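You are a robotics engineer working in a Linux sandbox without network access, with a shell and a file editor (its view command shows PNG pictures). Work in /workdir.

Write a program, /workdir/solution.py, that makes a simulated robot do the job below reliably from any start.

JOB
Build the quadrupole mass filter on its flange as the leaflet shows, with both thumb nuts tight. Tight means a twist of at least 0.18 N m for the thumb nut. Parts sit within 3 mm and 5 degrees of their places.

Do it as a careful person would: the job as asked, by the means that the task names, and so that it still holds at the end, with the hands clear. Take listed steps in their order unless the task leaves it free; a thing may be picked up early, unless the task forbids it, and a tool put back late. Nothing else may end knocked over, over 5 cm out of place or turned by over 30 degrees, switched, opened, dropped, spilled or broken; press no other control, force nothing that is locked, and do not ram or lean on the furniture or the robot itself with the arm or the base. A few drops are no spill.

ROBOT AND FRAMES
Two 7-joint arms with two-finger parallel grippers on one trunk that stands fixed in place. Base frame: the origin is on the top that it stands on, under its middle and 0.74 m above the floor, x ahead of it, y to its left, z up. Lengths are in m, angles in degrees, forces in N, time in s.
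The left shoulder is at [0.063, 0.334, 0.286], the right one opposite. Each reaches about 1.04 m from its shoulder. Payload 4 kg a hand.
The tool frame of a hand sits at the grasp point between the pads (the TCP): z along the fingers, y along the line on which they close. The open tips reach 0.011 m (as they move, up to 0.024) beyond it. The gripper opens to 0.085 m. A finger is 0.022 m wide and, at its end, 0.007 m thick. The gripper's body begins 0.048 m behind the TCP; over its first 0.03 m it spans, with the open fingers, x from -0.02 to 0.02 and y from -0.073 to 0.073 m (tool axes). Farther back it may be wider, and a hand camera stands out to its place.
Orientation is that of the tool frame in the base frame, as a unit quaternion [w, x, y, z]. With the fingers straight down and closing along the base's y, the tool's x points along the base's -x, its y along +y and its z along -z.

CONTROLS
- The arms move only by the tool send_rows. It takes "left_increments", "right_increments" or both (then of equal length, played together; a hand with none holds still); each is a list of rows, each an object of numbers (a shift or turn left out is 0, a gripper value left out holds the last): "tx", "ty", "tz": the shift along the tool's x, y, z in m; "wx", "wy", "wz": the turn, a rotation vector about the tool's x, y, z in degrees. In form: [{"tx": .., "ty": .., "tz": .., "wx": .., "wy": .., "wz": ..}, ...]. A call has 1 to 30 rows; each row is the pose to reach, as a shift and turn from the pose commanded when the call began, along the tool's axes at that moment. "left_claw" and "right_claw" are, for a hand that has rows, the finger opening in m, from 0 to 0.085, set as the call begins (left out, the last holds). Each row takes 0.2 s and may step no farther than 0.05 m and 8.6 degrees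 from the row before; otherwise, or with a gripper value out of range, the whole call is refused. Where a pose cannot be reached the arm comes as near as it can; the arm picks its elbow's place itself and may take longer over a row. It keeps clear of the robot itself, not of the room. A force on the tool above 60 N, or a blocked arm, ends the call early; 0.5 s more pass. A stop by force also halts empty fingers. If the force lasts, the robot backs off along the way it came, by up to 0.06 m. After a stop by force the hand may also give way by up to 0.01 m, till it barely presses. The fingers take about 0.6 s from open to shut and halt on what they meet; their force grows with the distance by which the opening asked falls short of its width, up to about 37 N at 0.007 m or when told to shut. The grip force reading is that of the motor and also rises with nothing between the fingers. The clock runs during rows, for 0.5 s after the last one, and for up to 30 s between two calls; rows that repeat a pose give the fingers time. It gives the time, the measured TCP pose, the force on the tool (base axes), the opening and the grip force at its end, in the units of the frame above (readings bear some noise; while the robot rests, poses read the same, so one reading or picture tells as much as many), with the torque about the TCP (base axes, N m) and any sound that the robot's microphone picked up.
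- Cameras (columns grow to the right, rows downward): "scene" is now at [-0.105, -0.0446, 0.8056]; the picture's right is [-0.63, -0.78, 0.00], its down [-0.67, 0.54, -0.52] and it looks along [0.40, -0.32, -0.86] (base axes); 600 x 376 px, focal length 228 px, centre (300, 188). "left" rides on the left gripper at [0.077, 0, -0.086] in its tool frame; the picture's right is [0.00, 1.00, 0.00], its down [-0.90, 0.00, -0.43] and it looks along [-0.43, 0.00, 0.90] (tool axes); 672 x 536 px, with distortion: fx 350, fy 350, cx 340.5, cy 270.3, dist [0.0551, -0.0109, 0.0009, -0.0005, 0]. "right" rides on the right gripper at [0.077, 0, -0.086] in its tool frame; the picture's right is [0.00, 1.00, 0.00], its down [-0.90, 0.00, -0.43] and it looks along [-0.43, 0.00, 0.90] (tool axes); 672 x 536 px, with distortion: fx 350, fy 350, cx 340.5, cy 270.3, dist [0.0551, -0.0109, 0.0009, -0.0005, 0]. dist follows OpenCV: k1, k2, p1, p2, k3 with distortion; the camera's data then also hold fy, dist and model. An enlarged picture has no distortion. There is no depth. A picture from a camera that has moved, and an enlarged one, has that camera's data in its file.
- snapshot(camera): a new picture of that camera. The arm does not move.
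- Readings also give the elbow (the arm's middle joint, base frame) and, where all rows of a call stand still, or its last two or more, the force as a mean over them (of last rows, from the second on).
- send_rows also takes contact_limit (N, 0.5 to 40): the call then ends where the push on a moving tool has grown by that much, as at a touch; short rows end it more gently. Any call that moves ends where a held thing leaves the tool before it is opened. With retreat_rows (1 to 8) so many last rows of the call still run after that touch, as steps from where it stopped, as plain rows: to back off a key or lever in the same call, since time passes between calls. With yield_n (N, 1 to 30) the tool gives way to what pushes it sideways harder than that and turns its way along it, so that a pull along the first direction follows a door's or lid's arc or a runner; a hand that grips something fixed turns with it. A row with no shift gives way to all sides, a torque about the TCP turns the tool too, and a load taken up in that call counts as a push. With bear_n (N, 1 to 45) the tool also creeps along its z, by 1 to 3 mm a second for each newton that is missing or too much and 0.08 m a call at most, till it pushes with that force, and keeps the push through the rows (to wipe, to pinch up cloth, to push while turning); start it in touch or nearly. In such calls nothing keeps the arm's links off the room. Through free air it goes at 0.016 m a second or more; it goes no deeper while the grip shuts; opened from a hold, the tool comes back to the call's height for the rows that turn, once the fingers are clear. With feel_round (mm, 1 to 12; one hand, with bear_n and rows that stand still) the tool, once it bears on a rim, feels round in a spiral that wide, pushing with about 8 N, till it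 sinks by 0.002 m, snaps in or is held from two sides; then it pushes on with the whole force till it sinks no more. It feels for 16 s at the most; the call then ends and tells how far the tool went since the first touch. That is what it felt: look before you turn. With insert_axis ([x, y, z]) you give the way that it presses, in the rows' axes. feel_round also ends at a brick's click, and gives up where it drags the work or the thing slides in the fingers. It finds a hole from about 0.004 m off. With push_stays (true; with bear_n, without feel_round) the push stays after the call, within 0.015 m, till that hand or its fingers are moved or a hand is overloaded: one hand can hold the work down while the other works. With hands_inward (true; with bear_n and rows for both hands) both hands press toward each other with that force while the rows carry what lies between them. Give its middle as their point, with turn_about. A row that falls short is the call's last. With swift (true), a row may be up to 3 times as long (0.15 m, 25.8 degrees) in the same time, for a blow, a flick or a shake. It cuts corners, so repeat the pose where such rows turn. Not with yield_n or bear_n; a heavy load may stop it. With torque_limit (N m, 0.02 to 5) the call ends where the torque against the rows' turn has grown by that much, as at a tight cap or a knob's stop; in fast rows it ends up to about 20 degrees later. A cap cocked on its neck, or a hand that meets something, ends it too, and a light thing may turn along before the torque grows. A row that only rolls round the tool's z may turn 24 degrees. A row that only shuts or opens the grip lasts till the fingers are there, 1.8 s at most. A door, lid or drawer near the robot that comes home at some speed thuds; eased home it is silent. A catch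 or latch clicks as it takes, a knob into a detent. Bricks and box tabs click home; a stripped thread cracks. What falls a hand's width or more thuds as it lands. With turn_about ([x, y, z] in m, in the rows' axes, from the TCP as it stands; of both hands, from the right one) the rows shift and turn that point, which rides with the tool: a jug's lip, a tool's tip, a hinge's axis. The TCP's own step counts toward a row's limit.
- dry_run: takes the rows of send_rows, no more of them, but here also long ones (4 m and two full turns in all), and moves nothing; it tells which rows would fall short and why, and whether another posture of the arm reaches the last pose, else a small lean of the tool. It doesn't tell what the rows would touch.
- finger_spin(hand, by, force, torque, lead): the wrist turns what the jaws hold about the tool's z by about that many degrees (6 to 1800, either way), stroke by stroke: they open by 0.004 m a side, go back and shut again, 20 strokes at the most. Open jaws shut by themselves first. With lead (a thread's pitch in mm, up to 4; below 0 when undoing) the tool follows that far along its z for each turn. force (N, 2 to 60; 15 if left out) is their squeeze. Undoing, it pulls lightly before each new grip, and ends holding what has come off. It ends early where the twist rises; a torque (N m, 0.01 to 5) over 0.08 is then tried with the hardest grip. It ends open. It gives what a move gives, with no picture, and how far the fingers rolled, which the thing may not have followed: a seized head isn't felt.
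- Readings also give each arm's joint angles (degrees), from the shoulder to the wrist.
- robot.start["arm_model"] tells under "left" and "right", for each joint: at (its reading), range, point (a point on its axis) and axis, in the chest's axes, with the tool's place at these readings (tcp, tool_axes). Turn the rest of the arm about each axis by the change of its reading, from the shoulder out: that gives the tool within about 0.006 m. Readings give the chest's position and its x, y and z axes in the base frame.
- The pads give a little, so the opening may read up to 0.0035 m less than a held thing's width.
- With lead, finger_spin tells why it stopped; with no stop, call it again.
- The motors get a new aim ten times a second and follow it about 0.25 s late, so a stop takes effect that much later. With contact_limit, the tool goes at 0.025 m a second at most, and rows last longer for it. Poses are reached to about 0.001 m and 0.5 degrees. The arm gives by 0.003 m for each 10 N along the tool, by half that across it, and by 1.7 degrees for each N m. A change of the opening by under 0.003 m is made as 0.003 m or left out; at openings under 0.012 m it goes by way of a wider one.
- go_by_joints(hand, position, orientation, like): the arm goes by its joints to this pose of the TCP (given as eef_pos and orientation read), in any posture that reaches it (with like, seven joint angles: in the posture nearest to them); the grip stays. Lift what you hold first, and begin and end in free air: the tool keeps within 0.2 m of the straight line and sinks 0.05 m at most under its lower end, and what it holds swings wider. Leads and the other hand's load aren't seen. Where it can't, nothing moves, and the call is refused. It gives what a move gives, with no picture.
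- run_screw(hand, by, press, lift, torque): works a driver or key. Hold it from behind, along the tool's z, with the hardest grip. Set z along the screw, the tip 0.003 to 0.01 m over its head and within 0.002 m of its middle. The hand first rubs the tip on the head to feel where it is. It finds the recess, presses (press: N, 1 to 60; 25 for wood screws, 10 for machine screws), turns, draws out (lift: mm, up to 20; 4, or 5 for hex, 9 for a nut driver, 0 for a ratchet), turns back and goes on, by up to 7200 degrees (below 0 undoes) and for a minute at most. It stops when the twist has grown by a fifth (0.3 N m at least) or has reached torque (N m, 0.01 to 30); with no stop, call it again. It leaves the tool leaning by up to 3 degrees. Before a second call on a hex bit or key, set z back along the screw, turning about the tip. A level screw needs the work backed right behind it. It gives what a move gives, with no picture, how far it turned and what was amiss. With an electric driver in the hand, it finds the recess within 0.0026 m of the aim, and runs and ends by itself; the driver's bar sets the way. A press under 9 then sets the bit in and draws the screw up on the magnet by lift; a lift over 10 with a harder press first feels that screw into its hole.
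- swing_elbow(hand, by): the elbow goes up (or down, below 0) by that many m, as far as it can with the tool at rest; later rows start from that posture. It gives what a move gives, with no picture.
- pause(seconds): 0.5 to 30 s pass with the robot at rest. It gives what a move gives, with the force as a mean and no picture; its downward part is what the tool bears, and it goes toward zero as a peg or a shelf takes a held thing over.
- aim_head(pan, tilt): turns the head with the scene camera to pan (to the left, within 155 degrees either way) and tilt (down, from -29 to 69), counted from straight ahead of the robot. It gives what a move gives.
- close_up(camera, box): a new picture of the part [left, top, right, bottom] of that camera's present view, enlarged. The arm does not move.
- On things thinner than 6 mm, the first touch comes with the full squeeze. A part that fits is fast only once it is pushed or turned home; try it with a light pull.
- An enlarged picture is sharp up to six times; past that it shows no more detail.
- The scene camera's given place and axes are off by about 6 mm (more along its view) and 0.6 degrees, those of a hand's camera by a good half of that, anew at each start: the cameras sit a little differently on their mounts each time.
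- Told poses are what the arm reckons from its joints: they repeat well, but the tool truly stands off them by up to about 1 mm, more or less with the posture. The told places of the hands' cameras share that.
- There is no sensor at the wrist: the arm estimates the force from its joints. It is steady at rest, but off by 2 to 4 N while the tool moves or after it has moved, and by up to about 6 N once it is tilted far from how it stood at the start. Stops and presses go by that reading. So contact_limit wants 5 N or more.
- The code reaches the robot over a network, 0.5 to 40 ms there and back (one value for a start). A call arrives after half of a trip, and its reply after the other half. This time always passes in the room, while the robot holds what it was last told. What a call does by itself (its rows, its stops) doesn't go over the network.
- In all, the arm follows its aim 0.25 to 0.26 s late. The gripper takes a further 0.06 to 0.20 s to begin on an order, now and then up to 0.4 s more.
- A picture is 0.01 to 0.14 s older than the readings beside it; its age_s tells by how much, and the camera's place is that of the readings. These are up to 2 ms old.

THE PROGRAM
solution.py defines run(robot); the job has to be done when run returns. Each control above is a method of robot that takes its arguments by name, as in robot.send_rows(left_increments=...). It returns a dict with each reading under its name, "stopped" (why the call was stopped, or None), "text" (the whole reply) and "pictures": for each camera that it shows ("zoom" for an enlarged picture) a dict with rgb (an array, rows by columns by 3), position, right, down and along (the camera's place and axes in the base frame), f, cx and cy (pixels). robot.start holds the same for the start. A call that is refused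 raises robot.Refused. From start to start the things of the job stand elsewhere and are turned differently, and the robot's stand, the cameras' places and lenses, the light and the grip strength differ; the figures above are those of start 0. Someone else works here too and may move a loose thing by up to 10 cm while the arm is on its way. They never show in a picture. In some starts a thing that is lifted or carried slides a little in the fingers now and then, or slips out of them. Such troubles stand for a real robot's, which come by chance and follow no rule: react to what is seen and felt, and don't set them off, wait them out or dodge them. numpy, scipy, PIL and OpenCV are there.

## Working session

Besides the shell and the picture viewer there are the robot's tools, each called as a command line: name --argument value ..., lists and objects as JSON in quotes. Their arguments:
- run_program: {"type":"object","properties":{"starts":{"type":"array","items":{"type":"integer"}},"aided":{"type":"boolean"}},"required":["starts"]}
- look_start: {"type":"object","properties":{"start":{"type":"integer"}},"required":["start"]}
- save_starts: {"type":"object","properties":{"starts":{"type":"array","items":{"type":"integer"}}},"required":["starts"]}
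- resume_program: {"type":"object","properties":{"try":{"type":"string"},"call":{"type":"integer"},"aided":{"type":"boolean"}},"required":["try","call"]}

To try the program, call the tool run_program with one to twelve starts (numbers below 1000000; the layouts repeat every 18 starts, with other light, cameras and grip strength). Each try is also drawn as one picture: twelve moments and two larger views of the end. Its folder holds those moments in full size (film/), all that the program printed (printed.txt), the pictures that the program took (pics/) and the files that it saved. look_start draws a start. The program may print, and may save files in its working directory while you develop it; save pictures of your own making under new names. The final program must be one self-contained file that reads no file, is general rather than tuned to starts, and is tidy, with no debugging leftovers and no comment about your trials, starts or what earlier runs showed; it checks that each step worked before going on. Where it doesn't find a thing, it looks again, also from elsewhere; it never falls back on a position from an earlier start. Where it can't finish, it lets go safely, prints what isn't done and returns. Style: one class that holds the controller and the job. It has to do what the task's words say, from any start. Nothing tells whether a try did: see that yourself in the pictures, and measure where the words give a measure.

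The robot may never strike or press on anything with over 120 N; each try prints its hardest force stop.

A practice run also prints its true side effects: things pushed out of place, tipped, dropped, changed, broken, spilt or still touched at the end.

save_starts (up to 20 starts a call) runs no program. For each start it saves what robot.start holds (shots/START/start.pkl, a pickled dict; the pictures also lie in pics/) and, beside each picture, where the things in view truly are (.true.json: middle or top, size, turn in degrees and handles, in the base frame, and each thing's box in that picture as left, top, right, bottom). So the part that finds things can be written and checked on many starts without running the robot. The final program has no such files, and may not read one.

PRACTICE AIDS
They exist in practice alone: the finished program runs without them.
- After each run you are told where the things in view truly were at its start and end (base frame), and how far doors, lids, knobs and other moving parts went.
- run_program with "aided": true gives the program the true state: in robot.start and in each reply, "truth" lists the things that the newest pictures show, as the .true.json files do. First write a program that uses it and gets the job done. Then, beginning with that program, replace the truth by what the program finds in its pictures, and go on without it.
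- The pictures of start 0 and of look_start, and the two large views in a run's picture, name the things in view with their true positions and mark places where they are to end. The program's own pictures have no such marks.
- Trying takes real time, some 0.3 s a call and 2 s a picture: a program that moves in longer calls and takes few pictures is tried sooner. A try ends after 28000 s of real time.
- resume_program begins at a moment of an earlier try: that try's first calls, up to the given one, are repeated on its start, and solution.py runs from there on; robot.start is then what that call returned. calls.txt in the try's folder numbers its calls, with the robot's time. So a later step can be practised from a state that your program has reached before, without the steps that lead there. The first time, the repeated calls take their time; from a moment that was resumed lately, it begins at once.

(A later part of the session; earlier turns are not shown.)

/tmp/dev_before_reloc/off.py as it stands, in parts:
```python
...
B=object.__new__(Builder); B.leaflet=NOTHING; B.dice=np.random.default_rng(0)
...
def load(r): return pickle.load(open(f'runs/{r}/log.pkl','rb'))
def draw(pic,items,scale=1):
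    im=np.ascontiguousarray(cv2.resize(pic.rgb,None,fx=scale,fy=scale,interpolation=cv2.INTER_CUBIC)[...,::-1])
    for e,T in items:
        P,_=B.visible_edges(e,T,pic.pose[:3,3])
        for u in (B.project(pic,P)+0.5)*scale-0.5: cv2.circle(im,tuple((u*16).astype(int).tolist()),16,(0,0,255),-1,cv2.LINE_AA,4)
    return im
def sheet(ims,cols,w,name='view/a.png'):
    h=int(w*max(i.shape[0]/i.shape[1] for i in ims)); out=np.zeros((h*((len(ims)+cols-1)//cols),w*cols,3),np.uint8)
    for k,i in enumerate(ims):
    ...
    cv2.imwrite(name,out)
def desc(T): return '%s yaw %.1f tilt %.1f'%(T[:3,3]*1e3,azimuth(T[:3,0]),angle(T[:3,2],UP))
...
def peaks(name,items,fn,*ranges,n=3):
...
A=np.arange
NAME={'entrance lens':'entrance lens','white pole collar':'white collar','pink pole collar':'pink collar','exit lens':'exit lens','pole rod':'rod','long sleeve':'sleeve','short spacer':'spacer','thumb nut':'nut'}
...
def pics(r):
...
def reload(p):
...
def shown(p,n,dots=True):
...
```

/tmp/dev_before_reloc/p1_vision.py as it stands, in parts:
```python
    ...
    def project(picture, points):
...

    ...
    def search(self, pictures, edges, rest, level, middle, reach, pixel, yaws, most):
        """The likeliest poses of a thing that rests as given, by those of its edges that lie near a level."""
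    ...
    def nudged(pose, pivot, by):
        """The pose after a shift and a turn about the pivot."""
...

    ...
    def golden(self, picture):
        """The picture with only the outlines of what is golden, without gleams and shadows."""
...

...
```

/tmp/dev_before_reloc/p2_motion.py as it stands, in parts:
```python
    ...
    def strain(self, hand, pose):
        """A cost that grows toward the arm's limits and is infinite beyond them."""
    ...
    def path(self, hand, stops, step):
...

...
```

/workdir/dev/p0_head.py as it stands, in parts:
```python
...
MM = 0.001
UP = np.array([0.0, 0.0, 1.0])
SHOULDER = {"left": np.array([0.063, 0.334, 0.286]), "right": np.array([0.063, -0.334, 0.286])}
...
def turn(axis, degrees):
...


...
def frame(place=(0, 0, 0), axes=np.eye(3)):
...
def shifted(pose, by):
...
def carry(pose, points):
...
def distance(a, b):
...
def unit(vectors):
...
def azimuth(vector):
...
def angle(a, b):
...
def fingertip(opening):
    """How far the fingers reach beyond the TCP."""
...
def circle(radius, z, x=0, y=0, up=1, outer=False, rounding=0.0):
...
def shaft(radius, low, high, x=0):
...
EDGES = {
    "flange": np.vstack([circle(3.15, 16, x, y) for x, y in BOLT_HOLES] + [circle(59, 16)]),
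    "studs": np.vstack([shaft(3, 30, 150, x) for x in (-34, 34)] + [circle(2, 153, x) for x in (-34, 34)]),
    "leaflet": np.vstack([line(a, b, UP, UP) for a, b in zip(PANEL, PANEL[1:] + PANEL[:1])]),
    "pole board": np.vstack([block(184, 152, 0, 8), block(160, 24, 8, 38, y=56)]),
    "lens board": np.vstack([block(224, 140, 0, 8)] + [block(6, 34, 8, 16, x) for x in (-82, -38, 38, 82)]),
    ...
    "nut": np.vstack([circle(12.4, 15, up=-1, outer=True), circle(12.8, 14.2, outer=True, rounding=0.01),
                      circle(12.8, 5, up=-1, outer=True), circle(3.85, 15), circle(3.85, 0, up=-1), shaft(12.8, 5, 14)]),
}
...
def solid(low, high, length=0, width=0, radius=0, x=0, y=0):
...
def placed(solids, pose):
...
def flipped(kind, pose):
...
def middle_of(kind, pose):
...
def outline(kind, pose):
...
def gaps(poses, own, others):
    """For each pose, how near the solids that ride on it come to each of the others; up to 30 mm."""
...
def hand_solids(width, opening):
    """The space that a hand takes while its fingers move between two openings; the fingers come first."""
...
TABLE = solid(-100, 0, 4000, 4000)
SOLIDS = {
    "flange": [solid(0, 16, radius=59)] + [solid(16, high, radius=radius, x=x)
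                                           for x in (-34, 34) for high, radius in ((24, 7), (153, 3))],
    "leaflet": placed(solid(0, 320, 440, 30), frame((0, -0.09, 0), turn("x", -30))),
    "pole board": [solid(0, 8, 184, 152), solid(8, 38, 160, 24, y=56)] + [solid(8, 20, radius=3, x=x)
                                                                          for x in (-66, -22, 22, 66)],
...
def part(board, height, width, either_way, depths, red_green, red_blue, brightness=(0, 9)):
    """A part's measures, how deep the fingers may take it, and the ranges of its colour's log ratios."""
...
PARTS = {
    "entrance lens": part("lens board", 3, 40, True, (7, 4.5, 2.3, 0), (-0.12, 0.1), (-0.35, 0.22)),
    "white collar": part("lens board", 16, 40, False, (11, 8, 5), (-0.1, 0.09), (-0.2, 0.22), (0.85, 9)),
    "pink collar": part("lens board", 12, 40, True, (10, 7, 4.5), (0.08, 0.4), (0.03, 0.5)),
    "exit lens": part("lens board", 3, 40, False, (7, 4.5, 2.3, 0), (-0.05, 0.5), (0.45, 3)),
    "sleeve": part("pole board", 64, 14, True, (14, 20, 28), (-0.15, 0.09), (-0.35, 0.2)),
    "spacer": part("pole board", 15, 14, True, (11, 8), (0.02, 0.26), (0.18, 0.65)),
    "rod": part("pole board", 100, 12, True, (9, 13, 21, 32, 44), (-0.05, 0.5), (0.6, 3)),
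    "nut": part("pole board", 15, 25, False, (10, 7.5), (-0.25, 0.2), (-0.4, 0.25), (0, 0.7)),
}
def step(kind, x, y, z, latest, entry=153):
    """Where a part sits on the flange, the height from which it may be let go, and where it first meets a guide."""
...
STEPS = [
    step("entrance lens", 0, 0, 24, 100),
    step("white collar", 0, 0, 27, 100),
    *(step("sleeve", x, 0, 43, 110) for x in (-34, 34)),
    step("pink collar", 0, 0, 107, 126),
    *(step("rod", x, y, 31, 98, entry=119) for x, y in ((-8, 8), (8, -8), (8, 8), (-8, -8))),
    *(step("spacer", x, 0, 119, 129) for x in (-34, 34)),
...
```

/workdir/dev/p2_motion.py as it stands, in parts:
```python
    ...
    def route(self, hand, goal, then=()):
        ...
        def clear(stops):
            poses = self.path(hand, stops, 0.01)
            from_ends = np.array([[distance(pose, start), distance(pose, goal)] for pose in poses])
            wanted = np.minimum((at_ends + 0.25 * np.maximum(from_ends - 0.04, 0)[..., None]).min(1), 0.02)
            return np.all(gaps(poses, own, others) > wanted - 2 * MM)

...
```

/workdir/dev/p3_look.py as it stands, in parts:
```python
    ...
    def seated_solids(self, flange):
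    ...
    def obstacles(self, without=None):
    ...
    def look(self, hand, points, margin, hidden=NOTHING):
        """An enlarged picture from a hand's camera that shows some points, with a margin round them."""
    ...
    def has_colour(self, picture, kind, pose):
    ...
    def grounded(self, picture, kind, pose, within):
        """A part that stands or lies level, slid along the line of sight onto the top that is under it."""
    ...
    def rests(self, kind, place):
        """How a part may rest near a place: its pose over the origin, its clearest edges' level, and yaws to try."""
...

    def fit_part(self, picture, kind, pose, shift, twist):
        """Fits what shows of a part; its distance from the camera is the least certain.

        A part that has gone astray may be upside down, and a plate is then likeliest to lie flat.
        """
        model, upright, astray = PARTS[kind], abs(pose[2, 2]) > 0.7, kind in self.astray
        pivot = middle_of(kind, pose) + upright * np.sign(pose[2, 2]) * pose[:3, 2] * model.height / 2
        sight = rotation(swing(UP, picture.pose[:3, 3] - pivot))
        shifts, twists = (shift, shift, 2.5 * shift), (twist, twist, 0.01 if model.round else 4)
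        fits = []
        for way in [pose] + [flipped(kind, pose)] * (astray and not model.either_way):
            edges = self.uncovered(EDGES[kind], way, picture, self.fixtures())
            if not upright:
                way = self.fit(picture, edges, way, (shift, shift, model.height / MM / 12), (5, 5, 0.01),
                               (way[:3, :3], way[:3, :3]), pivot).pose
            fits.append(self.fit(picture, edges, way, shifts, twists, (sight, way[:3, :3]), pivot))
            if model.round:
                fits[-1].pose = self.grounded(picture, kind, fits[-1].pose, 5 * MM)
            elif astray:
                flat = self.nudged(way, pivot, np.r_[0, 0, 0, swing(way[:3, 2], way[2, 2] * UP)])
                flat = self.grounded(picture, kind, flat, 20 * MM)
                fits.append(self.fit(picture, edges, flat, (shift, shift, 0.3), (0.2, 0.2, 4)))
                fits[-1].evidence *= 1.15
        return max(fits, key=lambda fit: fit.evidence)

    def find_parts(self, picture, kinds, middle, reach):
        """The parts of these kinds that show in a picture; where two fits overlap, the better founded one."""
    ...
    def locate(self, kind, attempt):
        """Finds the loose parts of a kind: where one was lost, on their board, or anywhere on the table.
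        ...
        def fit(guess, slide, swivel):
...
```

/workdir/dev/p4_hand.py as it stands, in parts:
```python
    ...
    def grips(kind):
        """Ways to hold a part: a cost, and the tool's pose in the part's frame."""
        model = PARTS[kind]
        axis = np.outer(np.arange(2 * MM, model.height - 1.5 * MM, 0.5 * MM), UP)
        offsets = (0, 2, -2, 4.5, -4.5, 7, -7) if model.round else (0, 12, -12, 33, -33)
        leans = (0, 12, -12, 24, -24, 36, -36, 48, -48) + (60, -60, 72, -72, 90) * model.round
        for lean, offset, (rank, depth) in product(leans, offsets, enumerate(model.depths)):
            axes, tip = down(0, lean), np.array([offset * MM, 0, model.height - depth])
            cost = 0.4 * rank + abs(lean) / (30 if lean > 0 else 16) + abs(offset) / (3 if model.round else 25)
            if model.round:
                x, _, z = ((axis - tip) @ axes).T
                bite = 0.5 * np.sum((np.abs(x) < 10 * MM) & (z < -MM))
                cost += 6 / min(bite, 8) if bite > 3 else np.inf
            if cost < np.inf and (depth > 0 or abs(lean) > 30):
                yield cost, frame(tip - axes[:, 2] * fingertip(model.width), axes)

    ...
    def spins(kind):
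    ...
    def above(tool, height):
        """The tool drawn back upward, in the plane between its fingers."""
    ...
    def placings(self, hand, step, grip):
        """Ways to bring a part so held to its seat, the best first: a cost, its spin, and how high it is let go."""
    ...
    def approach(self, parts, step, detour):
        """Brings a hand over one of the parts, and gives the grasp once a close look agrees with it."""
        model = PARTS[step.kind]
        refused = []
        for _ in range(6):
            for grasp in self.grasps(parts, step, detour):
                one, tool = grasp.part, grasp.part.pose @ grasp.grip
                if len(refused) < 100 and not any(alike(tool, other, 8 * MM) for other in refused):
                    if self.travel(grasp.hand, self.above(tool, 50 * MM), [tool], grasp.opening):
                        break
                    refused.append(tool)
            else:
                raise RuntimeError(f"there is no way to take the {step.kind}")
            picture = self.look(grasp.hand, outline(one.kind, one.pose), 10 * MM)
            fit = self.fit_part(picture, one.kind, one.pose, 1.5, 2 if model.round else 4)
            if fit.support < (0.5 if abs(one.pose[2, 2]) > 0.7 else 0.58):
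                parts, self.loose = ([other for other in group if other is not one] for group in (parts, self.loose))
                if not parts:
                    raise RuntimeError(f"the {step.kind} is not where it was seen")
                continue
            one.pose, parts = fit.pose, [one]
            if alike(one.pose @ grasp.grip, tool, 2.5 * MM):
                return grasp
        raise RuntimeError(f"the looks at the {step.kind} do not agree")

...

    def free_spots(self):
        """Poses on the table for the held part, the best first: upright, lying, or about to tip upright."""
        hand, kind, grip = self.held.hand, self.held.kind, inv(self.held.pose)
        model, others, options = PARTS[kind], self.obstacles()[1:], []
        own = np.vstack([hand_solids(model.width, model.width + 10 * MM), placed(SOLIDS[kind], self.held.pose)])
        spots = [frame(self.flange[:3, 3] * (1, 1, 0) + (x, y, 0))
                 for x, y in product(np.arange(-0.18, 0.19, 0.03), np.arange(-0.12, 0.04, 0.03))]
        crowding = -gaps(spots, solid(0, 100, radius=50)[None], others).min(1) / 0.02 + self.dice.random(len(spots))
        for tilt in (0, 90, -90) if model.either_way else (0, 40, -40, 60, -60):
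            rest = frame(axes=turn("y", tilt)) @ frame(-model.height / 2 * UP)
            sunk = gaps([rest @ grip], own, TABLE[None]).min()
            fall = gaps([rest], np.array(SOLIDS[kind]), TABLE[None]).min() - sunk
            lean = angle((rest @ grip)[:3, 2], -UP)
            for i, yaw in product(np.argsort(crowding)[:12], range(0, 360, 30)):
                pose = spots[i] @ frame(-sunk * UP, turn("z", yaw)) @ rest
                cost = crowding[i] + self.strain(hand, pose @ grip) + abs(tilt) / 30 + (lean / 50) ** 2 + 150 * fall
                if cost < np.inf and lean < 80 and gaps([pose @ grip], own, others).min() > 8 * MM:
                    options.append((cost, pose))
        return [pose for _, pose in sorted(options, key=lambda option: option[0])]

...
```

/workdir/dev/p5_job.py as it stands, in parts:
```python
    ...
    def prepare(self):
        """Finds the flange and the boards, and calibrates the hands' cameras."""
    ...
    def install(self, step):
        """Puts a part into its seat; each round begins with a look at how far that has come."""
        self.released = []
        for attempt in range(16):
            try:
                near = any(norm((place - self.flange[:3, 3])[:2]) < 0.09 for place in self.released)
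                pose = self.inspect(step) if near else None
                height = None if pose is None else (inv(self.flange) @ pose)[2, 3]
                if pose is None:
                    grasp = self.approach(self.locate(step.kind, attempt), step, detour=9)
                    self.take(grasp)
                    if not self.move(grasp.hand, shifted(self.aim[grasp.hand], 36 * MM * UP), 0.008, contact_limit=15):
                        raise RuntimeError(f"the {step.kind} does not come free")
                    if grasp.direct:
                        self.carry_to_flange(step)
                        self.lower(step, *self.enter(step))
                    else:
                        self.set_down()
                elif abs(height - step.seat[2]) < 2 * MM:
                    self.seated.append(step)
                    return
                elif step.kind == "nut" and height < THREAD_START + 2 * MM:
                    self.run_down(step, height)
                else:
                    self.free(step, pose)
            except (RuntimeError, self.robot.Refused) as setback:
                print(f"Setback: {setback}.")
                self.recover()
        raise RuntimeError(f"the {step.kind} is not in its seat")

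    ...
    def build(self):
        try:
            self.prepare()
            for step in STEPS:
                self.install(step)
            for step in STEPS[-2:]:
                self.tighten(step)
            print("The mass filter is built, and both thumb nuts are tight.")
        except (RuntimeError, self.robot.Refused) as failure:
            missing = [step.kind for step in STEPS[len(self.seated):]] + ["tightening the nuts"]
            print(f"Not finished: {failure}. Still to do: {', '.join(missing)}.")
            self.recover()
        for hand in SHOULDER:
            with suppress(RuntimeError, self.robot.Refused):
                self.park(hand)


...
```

```bash
cd /workdir; cat > /tmp/a.py <<'E'
exec(open('/workdir/dev/off.py').read())
ims=[]
for r,n in (('023_start0',118),('023_start3',108),('023_start4',216),('023_start6',213),('023_start8',159),('023_start10',88)):
    ims.append(shown(pics(r)[n],r[4:]+' %d'%n,False))
sheet(ims,3,560)
E
python3 /tmp/a.py; sed -n '/176.3/,+14p' runs/023_start13/dev.txt | cut -c1-220;  grep -A6 "CHAOS drop nut" runs/023_start6/dev.txt | cut -c1-220; sed -n '/ 712.4/,+8p' runs/023_start6/dev.txt | cut -c1-220
```

```text
 176.3 #125 RAISE in carry_to_flange RuntimeError('the white collar cannot be brought to the flange')
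 187.1 #129 play MISS left stopped in row 6 (left hand): the force on the too off [ 0.8  0.  16.3] F [0.1, 1.7, -3.2] J [30.3, 76.1, -62.9, 43.5, 60.7, 82.5, 111.3] (0.0s)
 187.1 #129 let_go at 14.3 F [0.1, 1.7, -3.2]
 189.1 #131 set_down {'white collar': array([ 560.4, -160.2,   22.4])} (0.2s)
 193.7 #135 measure_flange True [ 379.2 -190.4    0.3] y0.0 t0.0 pic28 sup 0.77 (0.2s)
 200.7 #139 measure_flange True [ 379.4 -190.5    0.3] y0.0 t0.0 pic30 sup 0.82 (0.2s)
 206.0 #143 measure_flange True [ 379.5 -190.3    0.2] y0.0 t0.0 pic32 sup 0.81 (0.2s)
 206.0 #144 inspect white collar None pic33 sup 0.16 0.14 0.13 0.11 0.12 0.10  (11.6s)
 213.0 #147 survey pic34 at [ 560.4 -160.2   30. ] boards ['l']: whit [ 562 -162   28] t44 s0.90 TRUE [ 563 -161   29] t45 (3.3s)
 219.0 #150 survey pic35 at [ 108.4 -197.1   30. ] boards ['l']:  TRUE [ 563 -161   29] t45 (3.6s)
 230.2 #156 approach right white collar [ 563.1 -155.3   24.1] y10.3 t45.1 lean 0 hold [0. 0. 8.] open 52 pic36 sup 0.66 0.06 0.83 0.09 ERR [0.4 0.1 0.7] tt45 (0.6s)
 233.4 #158 play MISS right stopped in row 6 (right hand): the force on the to off [ 3.3 -9.   4.5] F [-1.2, -1.5, 1.3] J [-11.3, 55.0, -5.4, 90.5, -49.3, 56.4, 56.9] (0.0s)
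 233.4 #158 RAISE in take RuntimeError('the fingers met something on their way to the white collar')
 238.2 #162 measure_flange True [ 379.9 -190.1    0.2] y0.0 t0.0 pic37 sup 0.78 (0.2s)
 244.9 #166 measure_flange True [ 380.1 -189.9    0.2] y0.0 t0.0 pic39 sup 0.78 (0.2s)
 681.5 #520 CHAOS drop nut [ 720.8 -243.3  180.1] y-166.9 t0.3
 681.5 #521 SOUND ['heard: thud']
 684.0 #522 RAISE in play RuntimeError('the nut slipped out of the fingers')
 687.7 #526 survey pic128 at [ 682.1 -234.2   30. ] boards ['l', 'p']: nut [ 794 -210   15] t1 s0.80; nut [ 754 -123   19] t84 s0.61 TRUE [482 -70  12] t90 [ 793 -211   16] t0 (4.1s)
 694.5 #529 approach right nut [ 793.5 -210.3    8. ] y-0.0 t0.6 lean 12 hold [0. 0. 5.] open 37 pic129 sup 0.76 0.48 ERR [ 0.4  0.6 -0.5] tt0 (0.9s)
 699.2 #532 take w 24.8 (0.0s)
 705.9 #536 measure_flange True [ 480.5 -189.3    0.4] y0.0 t0.0 pic130 sup 0.82 (0.2s)
 712.4 #543 play MISS right stopped in row 3 (right hand): the force on the to off [ 0.1 -0.2  3.4] F [-0.4, 2.0, -0.4] J [21.2, 15.8, 0.8, 117.6, 1.2, 34.9, -6.4] (0.0s)
 712.4 #543 let_go at 143.7 F [-0.4, 2.0, -0.4]
 717.1 #548 measure_flange True [ 480.5 -189.3    0.3] y0.0 t0.0 pic133 sup 0.74 (0.2s)
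 717.1 #549 inspect nut [-35.    1.1 140.5] y-0.0 t0.0 pic134 sup 0.72 ERR [-0.6  1.9 -1.6] tt0 (0.3s)
 717.1 #549 install DONE nut (8.7s)
 720.0 #552 survey pic135 at [ 682.1 -234.2   30. ] boards ['l', 'p']: nut [ 702 -160   20] t84 s0.58 TRUE [482 -70  12] t90 [ 446 -190  150] t0 (3.4s)
 720.0 #552 RAISE in approach RuntimeError('there is no way to take the nut')
 729.8 #556 survey pic136 at [ 682.1 -234.2   30. ] boards ['l', 'p']: nut [ 776 -107   19] t84 s0.58 TRUE [482 -70  12] t90 [ 446 -190  150] t0 (3.5s)
 729.8 #556 RAISE in approach RuntimeError('there is no way to take the nut')
```

View /workdir/view/a.png

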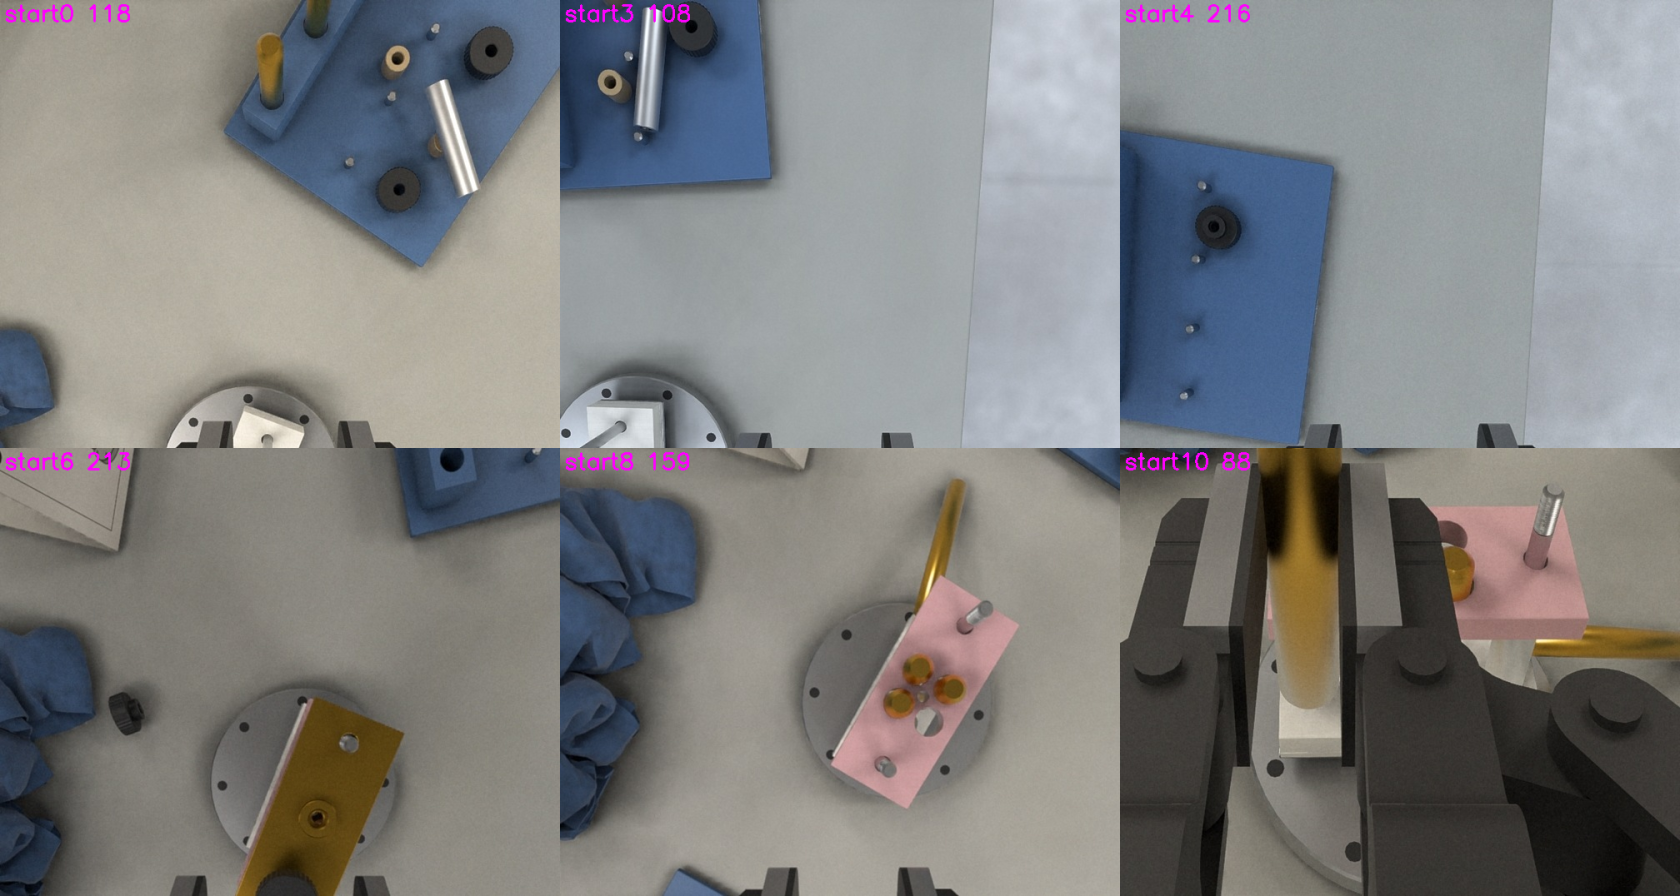

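```bash
cd /workdir; grep "approach DETOUR" runs/023_start4/dev.txt | head -2 | cut -c1-200; grep -h let_go runs/02[01]*/dev.txt | awk '{print int($5/5)*5}' | sort -n | uniq -c | tr '\n' ';'; cat > /tmp/a.py <<'E'
exec(open('/workdir/dev/off.py').read())
import re
n=int(re.search(r'pic(\d+)',[l for l in open('runs/023_start4/dev.txt') if 'approach DETOUR' in l][0])[1])
p=pics('023_start4')[n]; pic=reload(p); T=max(p['fits'],key=lambda f:f[1])[2]; print(desc(T))
peaks('boss',[(pic,T)],lambda r,z:circle(r,z,up=-1,outer=True),A(4.5,9,.1),A(-.5,1.5,.25),n=4)
peaks('root',[(pic,T)],lambda r,z:circle(r,z,up=-1),A(5,13.5,.1),A(4,6.5,.25),n=4)
ims=[shown(p,n,False)]
p=pics('023_start6')[213]; pic=reload(p); u=B.project(pic,np.array([.482,-.07,.012])).astype(int); ims.append(cv2.resize(np.ascontiguousarray(pic.rgb[u[1]-50:u[1]+50,u[0]-62:u[0]+62,::-1]),None,fx=5,fy=5,interpolation=cv2.INTER_CUBIC))
def col(pic,P):
    u=B.project(pic,np.array(P)).astype(int); c=np.median(pic.rgb[u[1]-6:u[1]+7,u[0]-6:u[0]+7].reshape(-1,3),0)+5; return np.log(c[0]/c[1]).round(2),np.log(c[0]/c[2]).round(2),(c.max()/pic.white).round(2)
print(col(pic,(.482,-.07,.012)),col(pic,(.541,-.197,.012)))
for r in sorted(glob.glob('runs/02[0-3]*/pics.pkl')):
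    for p in pickle.load(open(r,'rb')):
        if p['state']['seated']==12 and p['truth'] and p['state']['held'] is None:
            t=[t for t in p['truth'] if t['name']=='thumb nut' and t['centre'][2]<.03 and t['tilt']<5]
            if t and p['pose'][2,3]>.3:
                pic=reload(p); P=np.array(t[0]['centre'])+(.009,0,.0075); u=B.project(pic,P)
                if 20<u[0]<600 and 20<u[1]<500: print(col(pic,P)[2],end=' '); break
sheet(ims,2,600)
E
python3 /tmp/a.py
```

```text
 736.0 #543 approach DETOUR right nut [ 696.5 -206.    23. ] y-0.0 t178.7 lean 180 hold [ 0. -0. 10.] open 37 pic134 sup 0.67 0.65 ERR [-0.4  0.  -0.5] tt180 (9.4s)
 764.3 #557 approach DETOUR right nut [ 695.7 -205.5   22.5] y0.0 t178.7 lean 180 hold [ 0. -0. 10.] open 37 pic136 sup 0.67 0.69 ERR [-0.1 -0.6 -0.9] tt180 (9.0s)
      2 0;     22 30;      8 35;     36 40;     55 45;     12 50;      5 55;      3 90;     17 105;     11 115;     23 120;      8 130;      9 135;     33 140;      1 145;[ 696.92 -206.02   23.98] yaw -0.0 tilt 178.7
boss [([6.6, 0.0], 0.66), ([7.0, 0.5], 0.61), ([4.6, 1.25], 0.13), ([8.8, 0.25], 0.12)]
root [([12.8, 5.0], 0.57), ([12.3, 4.75], 0.51), ([12.5, 4.5], 0.43), ([12.9, 5.75], 0.4)]
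(np.float64(0.0), np.float64(0.03), np.float64(0.25)) (np.float64(0.01), np.float64(0.05), np.float64(0.66))
0.36 0.36 0.35 0.35 0.36 0.42 0.35 0.39 0.36 0.36 0.39 0.37 0.37 0.36 0.36 0.37 0.36 0.36 0.43 0.35 0.42 
```

View /workdir/view/a.png

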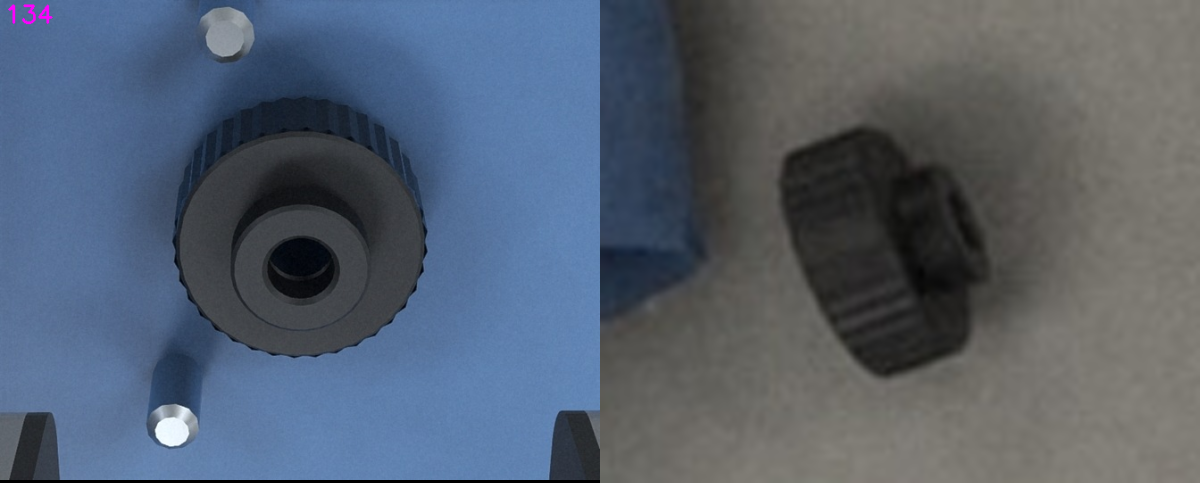

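```bash
cd /workdir; cat > /tmp/e.py <<'E'
import sys; sys.path.insert(0,'/workdir/dev'); from ed import *
ed('p0_head','''                      circle(12.8, 5, up=-1, outer=True), circle(3.85, 15), circle(3.85, 0, up=-1), shaft(12.8, 5, 14)]),''',
'''                      circle(12.8, 5, up=-1, outer=True), circle(3.85, 15), shaft(12.8, 5, 14),
                      circle(3.85, 0, up=-1), circle(6.6, 0, up=-1), shaft(7, 0, 5)]),''')
ed('p0_head','(10, 7.5), (-0.25, 0.2), (-0.4, 0.25), (0, 0.7))','(10, 7.5, 5), (-0.25, 0.2), (-0.4, 0.25), (0, 0.56))')
ed('p0_head','(14, 20, 28)','(14, 20, 28, 3)')
ed('p0_head','(9, 13, 21, 32, 44)','(9, 13, 21, 32, 44, 3)')
ed('p0_head','''    step("entrance lens", 0, 0, 24, 100),
    step("white collar", 0, 0, 27, 100),
    *(step("sleeve", x, 0, 43, 110) for x in (-34, 34)),''','''    step("entrance lens", 0, 0, 24, 68),
    step("white collar", 0, 0, 27, 71),
    *(step("sleeve", x, 0, 43, 79) for x in (-34, 34)),''')
ed('p0_head','31, 98, entry=119','31, 67, entry=119')
ed('p2','''            from_ends = np.array([[distance(pose, start), distance(pose, goal)] for pose in poses])
''','''            from_ends = np.array([[norm((pose - end)[:2, 3]) for end in (start, goal)] for pose in poses])
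''')
ed('p2','0.25 * np.maximum(from_ends - 0.04, 0)','0.25 * np.maximum(from_ends - 0.02, 0)')
ed('p3','''            if not upright:
                way = self.fit(picture, edges, way, (shift, shift, model.height / MM / 12), (5, 5, 0.01),
                               (way[:3, :3], way[:3, :3]), pivot).pose
''','''            if not upright:
                way = self.fit_lying(picture, edges, way, pivot, model.height / MM / 12)
''')
ed('p3','''    def fit_part(self, picture''','''    def fit_lying(self, picture, edges, pose, pivot, slide):
        """The rough pose of a part on its side, which may lean on something or lie on top of it."""
        level = unit(np.cross(pose[:3, 2], UP))
        axes = np.column_stack([np.cross(level, pose[:3, 2]), level, pose[:3, 2]])
        sight = np.column_stack([unit(picture.pose[:3, 3] - pivot), level, pose[:3, 2]])
        fits = [self.fit(picture, edges, pose, (1.5, 1.5, slide), (5, 5, 0.01), (axes, axes), pivot)]
        for tip, lift in product((-25, 0, 25), (0.01, 0.025)):
            guess = self.nudged(pose, pivot, np.r_[lift * sight[:, 0], np.radians(tip) * level])
            fits.append(self.fit(picture, edges, guess, (8, 2, slide), (5, 9, 0.01), (sight, axes), pivot))
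            fits[-1].merit -= 0.06
        return max(fits, key=lambda fit: fit.merit).pose

    def fit_part(self, picture''')
ed('p4','''        axis = np.outer(np.arange(2 * MM, model.height - 1.5 * MM, 0.5 * MM), UP)
''','''        rim = (4 if kind == "nut" else 2) * MM
        axis = np.outer(np.arange(rim, model.height - rim + 0.1 * MM, 0.5 * MM), UP)
''')
sub('p4','grasps','''    def attitudes(self, kind, grip):
        """Ways to put a part so held on the table: a cost, and its pose over the origin.

        It may stand, lie on its side, or lean so far toward its underside that it tips onto it.
        """
        model, own = PARTS[kind], hand_solids(PARTS[kind].width, PARTS[kind].width + 7 * MM)
        for tilt in (0,) + (90, -90) * model.round + (35, -35, 55, -55) * (not model.either_way):
            rest = frame(axes=turn("y", tilt)) @ frame(-model.height / 2 * UP)
            sunk = gaps([rest], np.array(SOLIDS[kind]), TABLE[None]).min()
            fall = max(0, sunk - gaps([rest @ grip], own, TABLE[None]).min())
            lean = angle((rest @ grip)[:3, 2], -UP)
            if lean < 80 and fall < 15 * MM:
                yield abs(tilt) / 25 + (lean / 50) ** 2 + 150 * fall, shifted(rest, (fall - sunk) * UP)

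    def grasps(self, parts, step, detour):
        """Ways to take one of the parts, the best first.

        With a direct grasp the part can go into its seat; with any other it has to be set down first, at the
        cost of a detour. Each way is worked out only when it is the cheapest left: first its hand, then its opening.
        """
        model, queue, known, order = PARTS[step.kind], [], {}, count()

        def offer(cost, **details):
            if cost < np.inf:
                heappush(queue, (cost, next(order), SimpleNamespace(**details)))

        def onward(hand, hold):
            if (hand, id(hold)) not in known:
                seats = self.placings(hand, step, hold) if angle(hold[:3, 2], -UP) < 50 else []
                known[hand, id(hold)] = [min((option[0] for option in options), default=np.inf)
                                         for options in (seats, self.attitudes(step.kind, hold))]
            return known[hand, id(hold)]

        same, over = np.eye(4), flipped(step.kind, np.eye(4))
        for one, (cost, hold) in product(parts, self.grips(step.kind)):
            lever = abs(carry(hold, fingertip(model.width) * UP)[2] - model.height / 2) * norm(one.pose[:2, 2])
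            for end in (same, over):
                if (one.pose @ end)[2, 2] > -0.6:
                    offer(cost + 120 * lever - one.merit, part=one, end=end if model.either_way else same,
                          hold=hold if model.either_way else end @ hold)
        while queue:
            cost, _, grasp = heappop(queue)
            if hasattr(grasp, "opening"):
                yield grasp
            elif hasattr(grasp, "hand"):
                tools = [self.above(grasp.part.pose @ grasp.grip, height * MM) for height in (0, 7, 16, 30, 50)]
                for play, extra in ((12 * MM, 0), (6 * MM, 0.7), (3.5 * MM, 2.5)):
                    gap = gaps(tools, hand_solids(model.width, model.width + play), self.obstacles(grasp.part)).min(0)
                    if gap.min() > 0 and self.strain(grasp.hand, tools[-1]) < np.inf:
                        seat, table = onward(grasp.hand, grasp.hold)
                        direct = grasp.square and seat < np.inf
                        extra += 1.5 * np.exp(-gap / (2 * MM)).sum() + (seat if direct else table + detour)
                        offer(cost + extra, opening=model.width + play, direct=direct, **vars(grasp))
            else:
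                for spin, hand in product(self.spins(step.kind), SHOULDER):
                    grip = grasp.end @ spin @ grasp.hold
                    tool = grasp.part.pose @ grip
                    if tool[2, 2] < -0.55:
                        extra = self.strain(hand, tool) + 0.5 * (hand in self.parked) + 2 * abs(tool[2, 1])
                        offer(cost + extra, hand=hand, grip=grip, square=True, **vars(grasp))
                        if not model.round and abs(tool[2, 1]) > 0.05:
                            tip = frame(fingertip(model.width) * UP)
                            level = frame(axes=turn("x", np.degrees(np.arctan(-tool[2, 1] / tool[2, 2]))))
                            offer(cost + extra, hand=hand, grip=grip @ tip @ level @ inv(tip), square=False, **vars(grasp))
''')
sub('p4','free_spots','''    def free_spots(self):
        """Poses on the table for the held part, the best first."""
        hand, kind, grip = self.held.hand, self.held.kind, inv(self.held.pose)
        width, others, options = PARTS[kind].width, self.obstacles()[1:], []
        own = np.vstack([hand_solids(width, width + 7 * MM), placed(SOLIDS[kind], self.held.pose)])
        spots = [frame(self.flange[:3, 3] * (1, 1, 0) + (x, y, 0))
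                 for x, y in product(np.arange(-0.18, 0.19, 0.03), np.arange(-0.12, 0.04, 0.03))]
        crowding = -gaps(spots, solid(0, 100, radius=50)[None], others).min(1) / 0.02 + self.dice.random(len(spots))
        for (cost, rest), i, yaw in product(self.attitudes(kind, grip), np.argsort(crowding)[:12], range(0, 360, 30)):
            pose = spots[i] @ frame(axes=turn("z", yaw)) @ rest
            cost += crowding[i] + self.strain(hand, pose @ grip)
            if cost < np.inf and gaps([pose @ grip], own, others).min() > 8 * MM:
                options.append((cost, pose))
        return [pose for _, pose in sorted(options, key=lambda option: option[0])]
''')
ed('p4','''            picture = self.look(grasp.hand, outline(one.kind, one.pose), 10 * MM)
''','''            upright = abs(one.pose[2, 2]) > 0.99
            picture = self.look(grasp.hand, outline(one.kind, one.pose), (10 if upright else 22) * MM)
''')
ed('p4','(0.5 if abs(one.pose[2, 2]) > 0.7 else 0.58)','(0.5 if upright else 0.56)')
ed('p5','detour=9','detour=5')
ed('p5','''            self.prepare()
''','''            self.prepare()
            self.locate("rod", 0)
''')
E
python3 /tmp/e.py; cat > /tmp/t1.py <<'E'
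exec(open('/workdir/dev/off.py').read())
import re
B.parked={'left'}
def truth(p,kind): return [t for t in p['truth'] or [] if NAME.get(t['name'])==kind]
def surv(r,kind,after,most=5):
    P=pics(r); d=glob.glob('runs/%s*'%r)[0]; k=0
    for l in open(d+'/dev.txt'):
        m=re.search(r'^ *([\d.]+) #\d+ survey pic(\d+) at \[(.*?)\]',l)
        if not m or float(m[1])<after: continue
        p=P[int(m[2])]; place=np.array(m[3].split(),float)*MM; pic=reload(p)
        tr=[t for t in truth(p,kind) if t['tilt']>20 and t['centre'][2]<.07 and norm((t['centre']-place)[:2])<.15]
        if not tr: continue
        t=time.time(); f=B.find_parts(pic,[kind],place,.18)
        print(r,m[2],'TRUE',np.array(tr[0]['centre'])*1e3,tr[0]['tilt'],'|',['%s t%.0f s%.2f'%((middle_of(kind,o.pose)*1e3).astype(int),angle(o.pose[:3,2],UP),o.support) for o in f],'%.1fs'%(time.time()-t)); k+=1
        if k>=most: break
if __name__=='__main__':
  for a in (('023_start0','sleeve',240),('023_start3','sleeve',225),('023_start4','nut',700),('023_start6','nut',720),('023_start8','rod',500),('023_start10','rod',585),('022_start10','sleeve',240),('022_start6','rod',512)): surv(*a,4)
E
python3 /tmp/t1.py
```

```text
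023_start0 42 TRUE [ 619. -227.   30.] 90 | ['[ 618 -226   29] t83 s0.66'] 4.4s
023_start0 43 TRUE [ 619. -227.   30.] 90 | ['[ 618 -226   29] t79 s0.57'] 4.3s
023_start0 45 TRUE [ 619. -227.   30.] 90 | ['[ 618 -226   29] t94 s0.71'] 4.2s
023_start0 46 TRUE [ 619. -227.   30.] 90 | ['[ 618 -227   26] t87 s0.71'] 3.9s
023_start3 38 TRUE [ 624. -205.   15.] 90 | ['[ 625 -204   10] t85 s0.87'] 4.4s
023_start3 39 TRUE [ 624. -205.   15.] 90 | ['[ 625 -204   16] t85 s0.80'] 4.3s
023_start3 40 TRUE [ 624. -205.   15.] 90 | ['[ 625 -204   11] t86 s0.93'] 4.4s
023_start3 41 TRUE [ 624. -205.   15.] 90 | ['[ 624 -204   15] t89 s0.87'] 4.0s
023_start4 133 TRUE [ 697. -206.   16.] 180 | ['[ 696 -205   15] t180 s0.69'] 5.6s
023_start4 135 TRUE [ 696. -205.   16.] 180 | ['[ 695 -205   15] t180 s0.65'] 5.3s
023_start4 137 TRUE [ 696. -205.   16.] 180 | ['[ 695 -205   15] t180 s0.74'] 5.7s
023_start4 138 TRUE [ 696. -205.   16.] 180 | ['[ 695 -205   15] t179 s0.73'] 5.3s
023_start6 141 TRUE [482. -70.  12.] 90 | ['[ 406 -229   19] t75 s0.77'] 4.6s
023_start6 142 TRUE [482. -70.  12.] 90 | [] 3.0s
023_start6 145 TRUE [482. -70.  12.] 90 | ['[ 399 -190   32] t103 s0.58'] 4.1s
023_start6 147 TRUE [482. -70.  12.] 90 | ['[ 412 -227   12] t90 s0.63'] 3.4s
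023_start8 82 TRUE [ 467. -166.   27.] 62 | [] 5.0s
023_start8 84 TRUE [ 467. -166.   27.] 62 | [] 4.7s
023_start8 86 TRUE [ 467. -166.   27.] 62 | [] 4.6s
023_start8 88 TRUE [ 467. -166.   27.] 62 | ['[ 468 -166   28] t60 s0.91'] 3.9s
023_start10 112 TRUE [ 465. -167.   28.] 61 | [] 3.8s
023_start10 114 TRUE [ 465. -167.   28.] 61 | [] 3.8s
023_start10 118 TRUE [ 465. -167.   28.] 61 | ['[ 466 -165   28] t60 s0.90'] 3.3s
023_start10 120 TRUE [ 465. -167.   28.] 61 | ['[ 466 -165   28] t60 s0.90'] 2.5s
022_start10 38 TRUE [ 530. -188.   11.] 99 | ['[ 390 -177   60] t102 s0.68', '[ 529 -187    7] t87 s0.61'] 8.9s
022_start10 45 TRUE [ 530. -188.   11.] 99 | ['[ 533 -187   13] t111 s0.83', '[ 368 -201   57] t85 s0.71'] 9.6s
022_start10 52 TRUE [ 530. -188.   11.] 99 | ['[ 367 -201   56] t86 s0.69', '[ 535 -186    7] t90 s0.63'] 9.4s
022_start10 59 TRUE [ 530. -188.   11.] 99 | ['[ 386 -178   78] t102 s0.71', '[ 390 -201   57] t102 s0.68'] 9.1s
022_start6 85 TRUE [ 731. -212.   14.] 90 | ['[ 729 -211   12] t89 s0.43'] 3.4s
022_start6 86 TRUE [ 731. -212.   14.] 90 | [] 3.3s
022_start6 87 TRUE [ 731. -212.   14.] 90 | ['[ 729 -211   13] t90 s0.44'] 2.8s
022_start6 88 TRUE [ 731. -212.   14.] 90 | ['[ 729 -211   13] t90 s0.42'] 2.8s
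```

```bash
cd /workdir; cat > /tmp/a.py <<'E'
exec(open('/workdir/dev/off.py').read())
ims=[]
for r,n,kind,place in (('023_start8',82,'rod',(.467,-.166)),('023_start10',112,'rod',(.465,-.167)),('022_start6',85,'rod',(.731,-.212)),('023_start6',142,'nut',(.482,-.07))):
    p=pics(r)[n]; pic=reload(p); place=np.r_[place,.03]
    rest,level,yaws=B.rests(kind,place)[1]
    sh=B.golden(pic) if kind=='rod' else pic
    g=B.search([sh],EDGES[kind],rest,level,place,.18,.0007,yaws,40); it=[]
    print(r,[ (k,(middle_of(kind,x)*1e3).astype(int).tolist(),round(azimuth(x[:3,2])),bool(B.has_colour(pic,kind,x))) for k,x in enumerate(g) if norm((middle_of(kind,x)-place)[:2])<.03][:5])
    for x in [x for x in g if norm((middle_of(kind,x)-place)[:2])<.03][:3]:
        x=B.grounded(pic,kind,x,.01); f=B.fit_part(sh,kind,x,1.2,1.5); print('   ',middle_of(kind,f.pose)*1e3,'t%.0f s%.2f'%(angle(f.pose[:3,2],UP),f.support),B.has_colour(pic,kind,f.pose),gaps([f.pose],np.array(SOLIDS[kind]),np.vstack([TABLE,B.seated_solids(B.flange)])).min()); it.append((EDGES[kind],f.pose))
    if kind=='rod': pic.rgb=np.clip(.5*pic.rgb+300*sh.log,0,255).astype('u1')
    im=draw(pic,it[:1],2); u=(B.project(pic,place)*2).astype(int); im=cv2.copyMakeBorder(im,300,300,300,300,0); ims.append(im[u[1]:u[1]+600,u[0]:u[0]+600])
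sheet(ims,4,450)
E
python3 /tmp/a.py
```

```text
023_start8 [(0, [463, -167, 14], -168, True), (1, [479, -163, 14], -168, True), (2, [473, -165, 14], -168, True), (3, [488, -162, 14], -168, True), (5, [483, -163, 14], -168, True)]
    [ 469.21 -166.55   15.82] t66 s0.71 True -0.00998321390042875
    [ 475.42 -165.23   14.19] t57 s0.76 True -0.017912638114668207
    [ 473.03 -165.76   14.74] t60 s0.74 True -0.015133443856067422
023_start10 [(0, [467, -160, 14], -176, True), (1, [461, -161, 14], -176, True), (2, [466, -148, 14], -176, False), (3, [456, -148, 14], -176, False), (4, [464, -174, 14], -176, False)]
    [ 464.54 -161.77   16.52] t68 s0.77 True -0.007725679094485599
    [ 461.98 -166.16   28.28] t69 s0.77 True -0.006985240034878621
    [ 467.08 -144.72    6.  ] t89 s0.35 False -0.0004792088912030437
022_start6 [(0, [728, -212, 14], -160, True), (1, [734, -210, 14], -160, True), (2, [758, -201, 14], -160, True), (4, [732, -223, 14], -160, False), (5, [731, -199, 14], -160, False)]
    [ 732.44 -211.     12.96] t89 s0.39 True 0.006274893119053444
    [ 734.51 -210.2    12.96] t90 s0.39 True 0.006596070474017848
    [ 734.61 -210.13   12.96] t89 s0.39 True 0.005949960475365085
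023_start6 []
```

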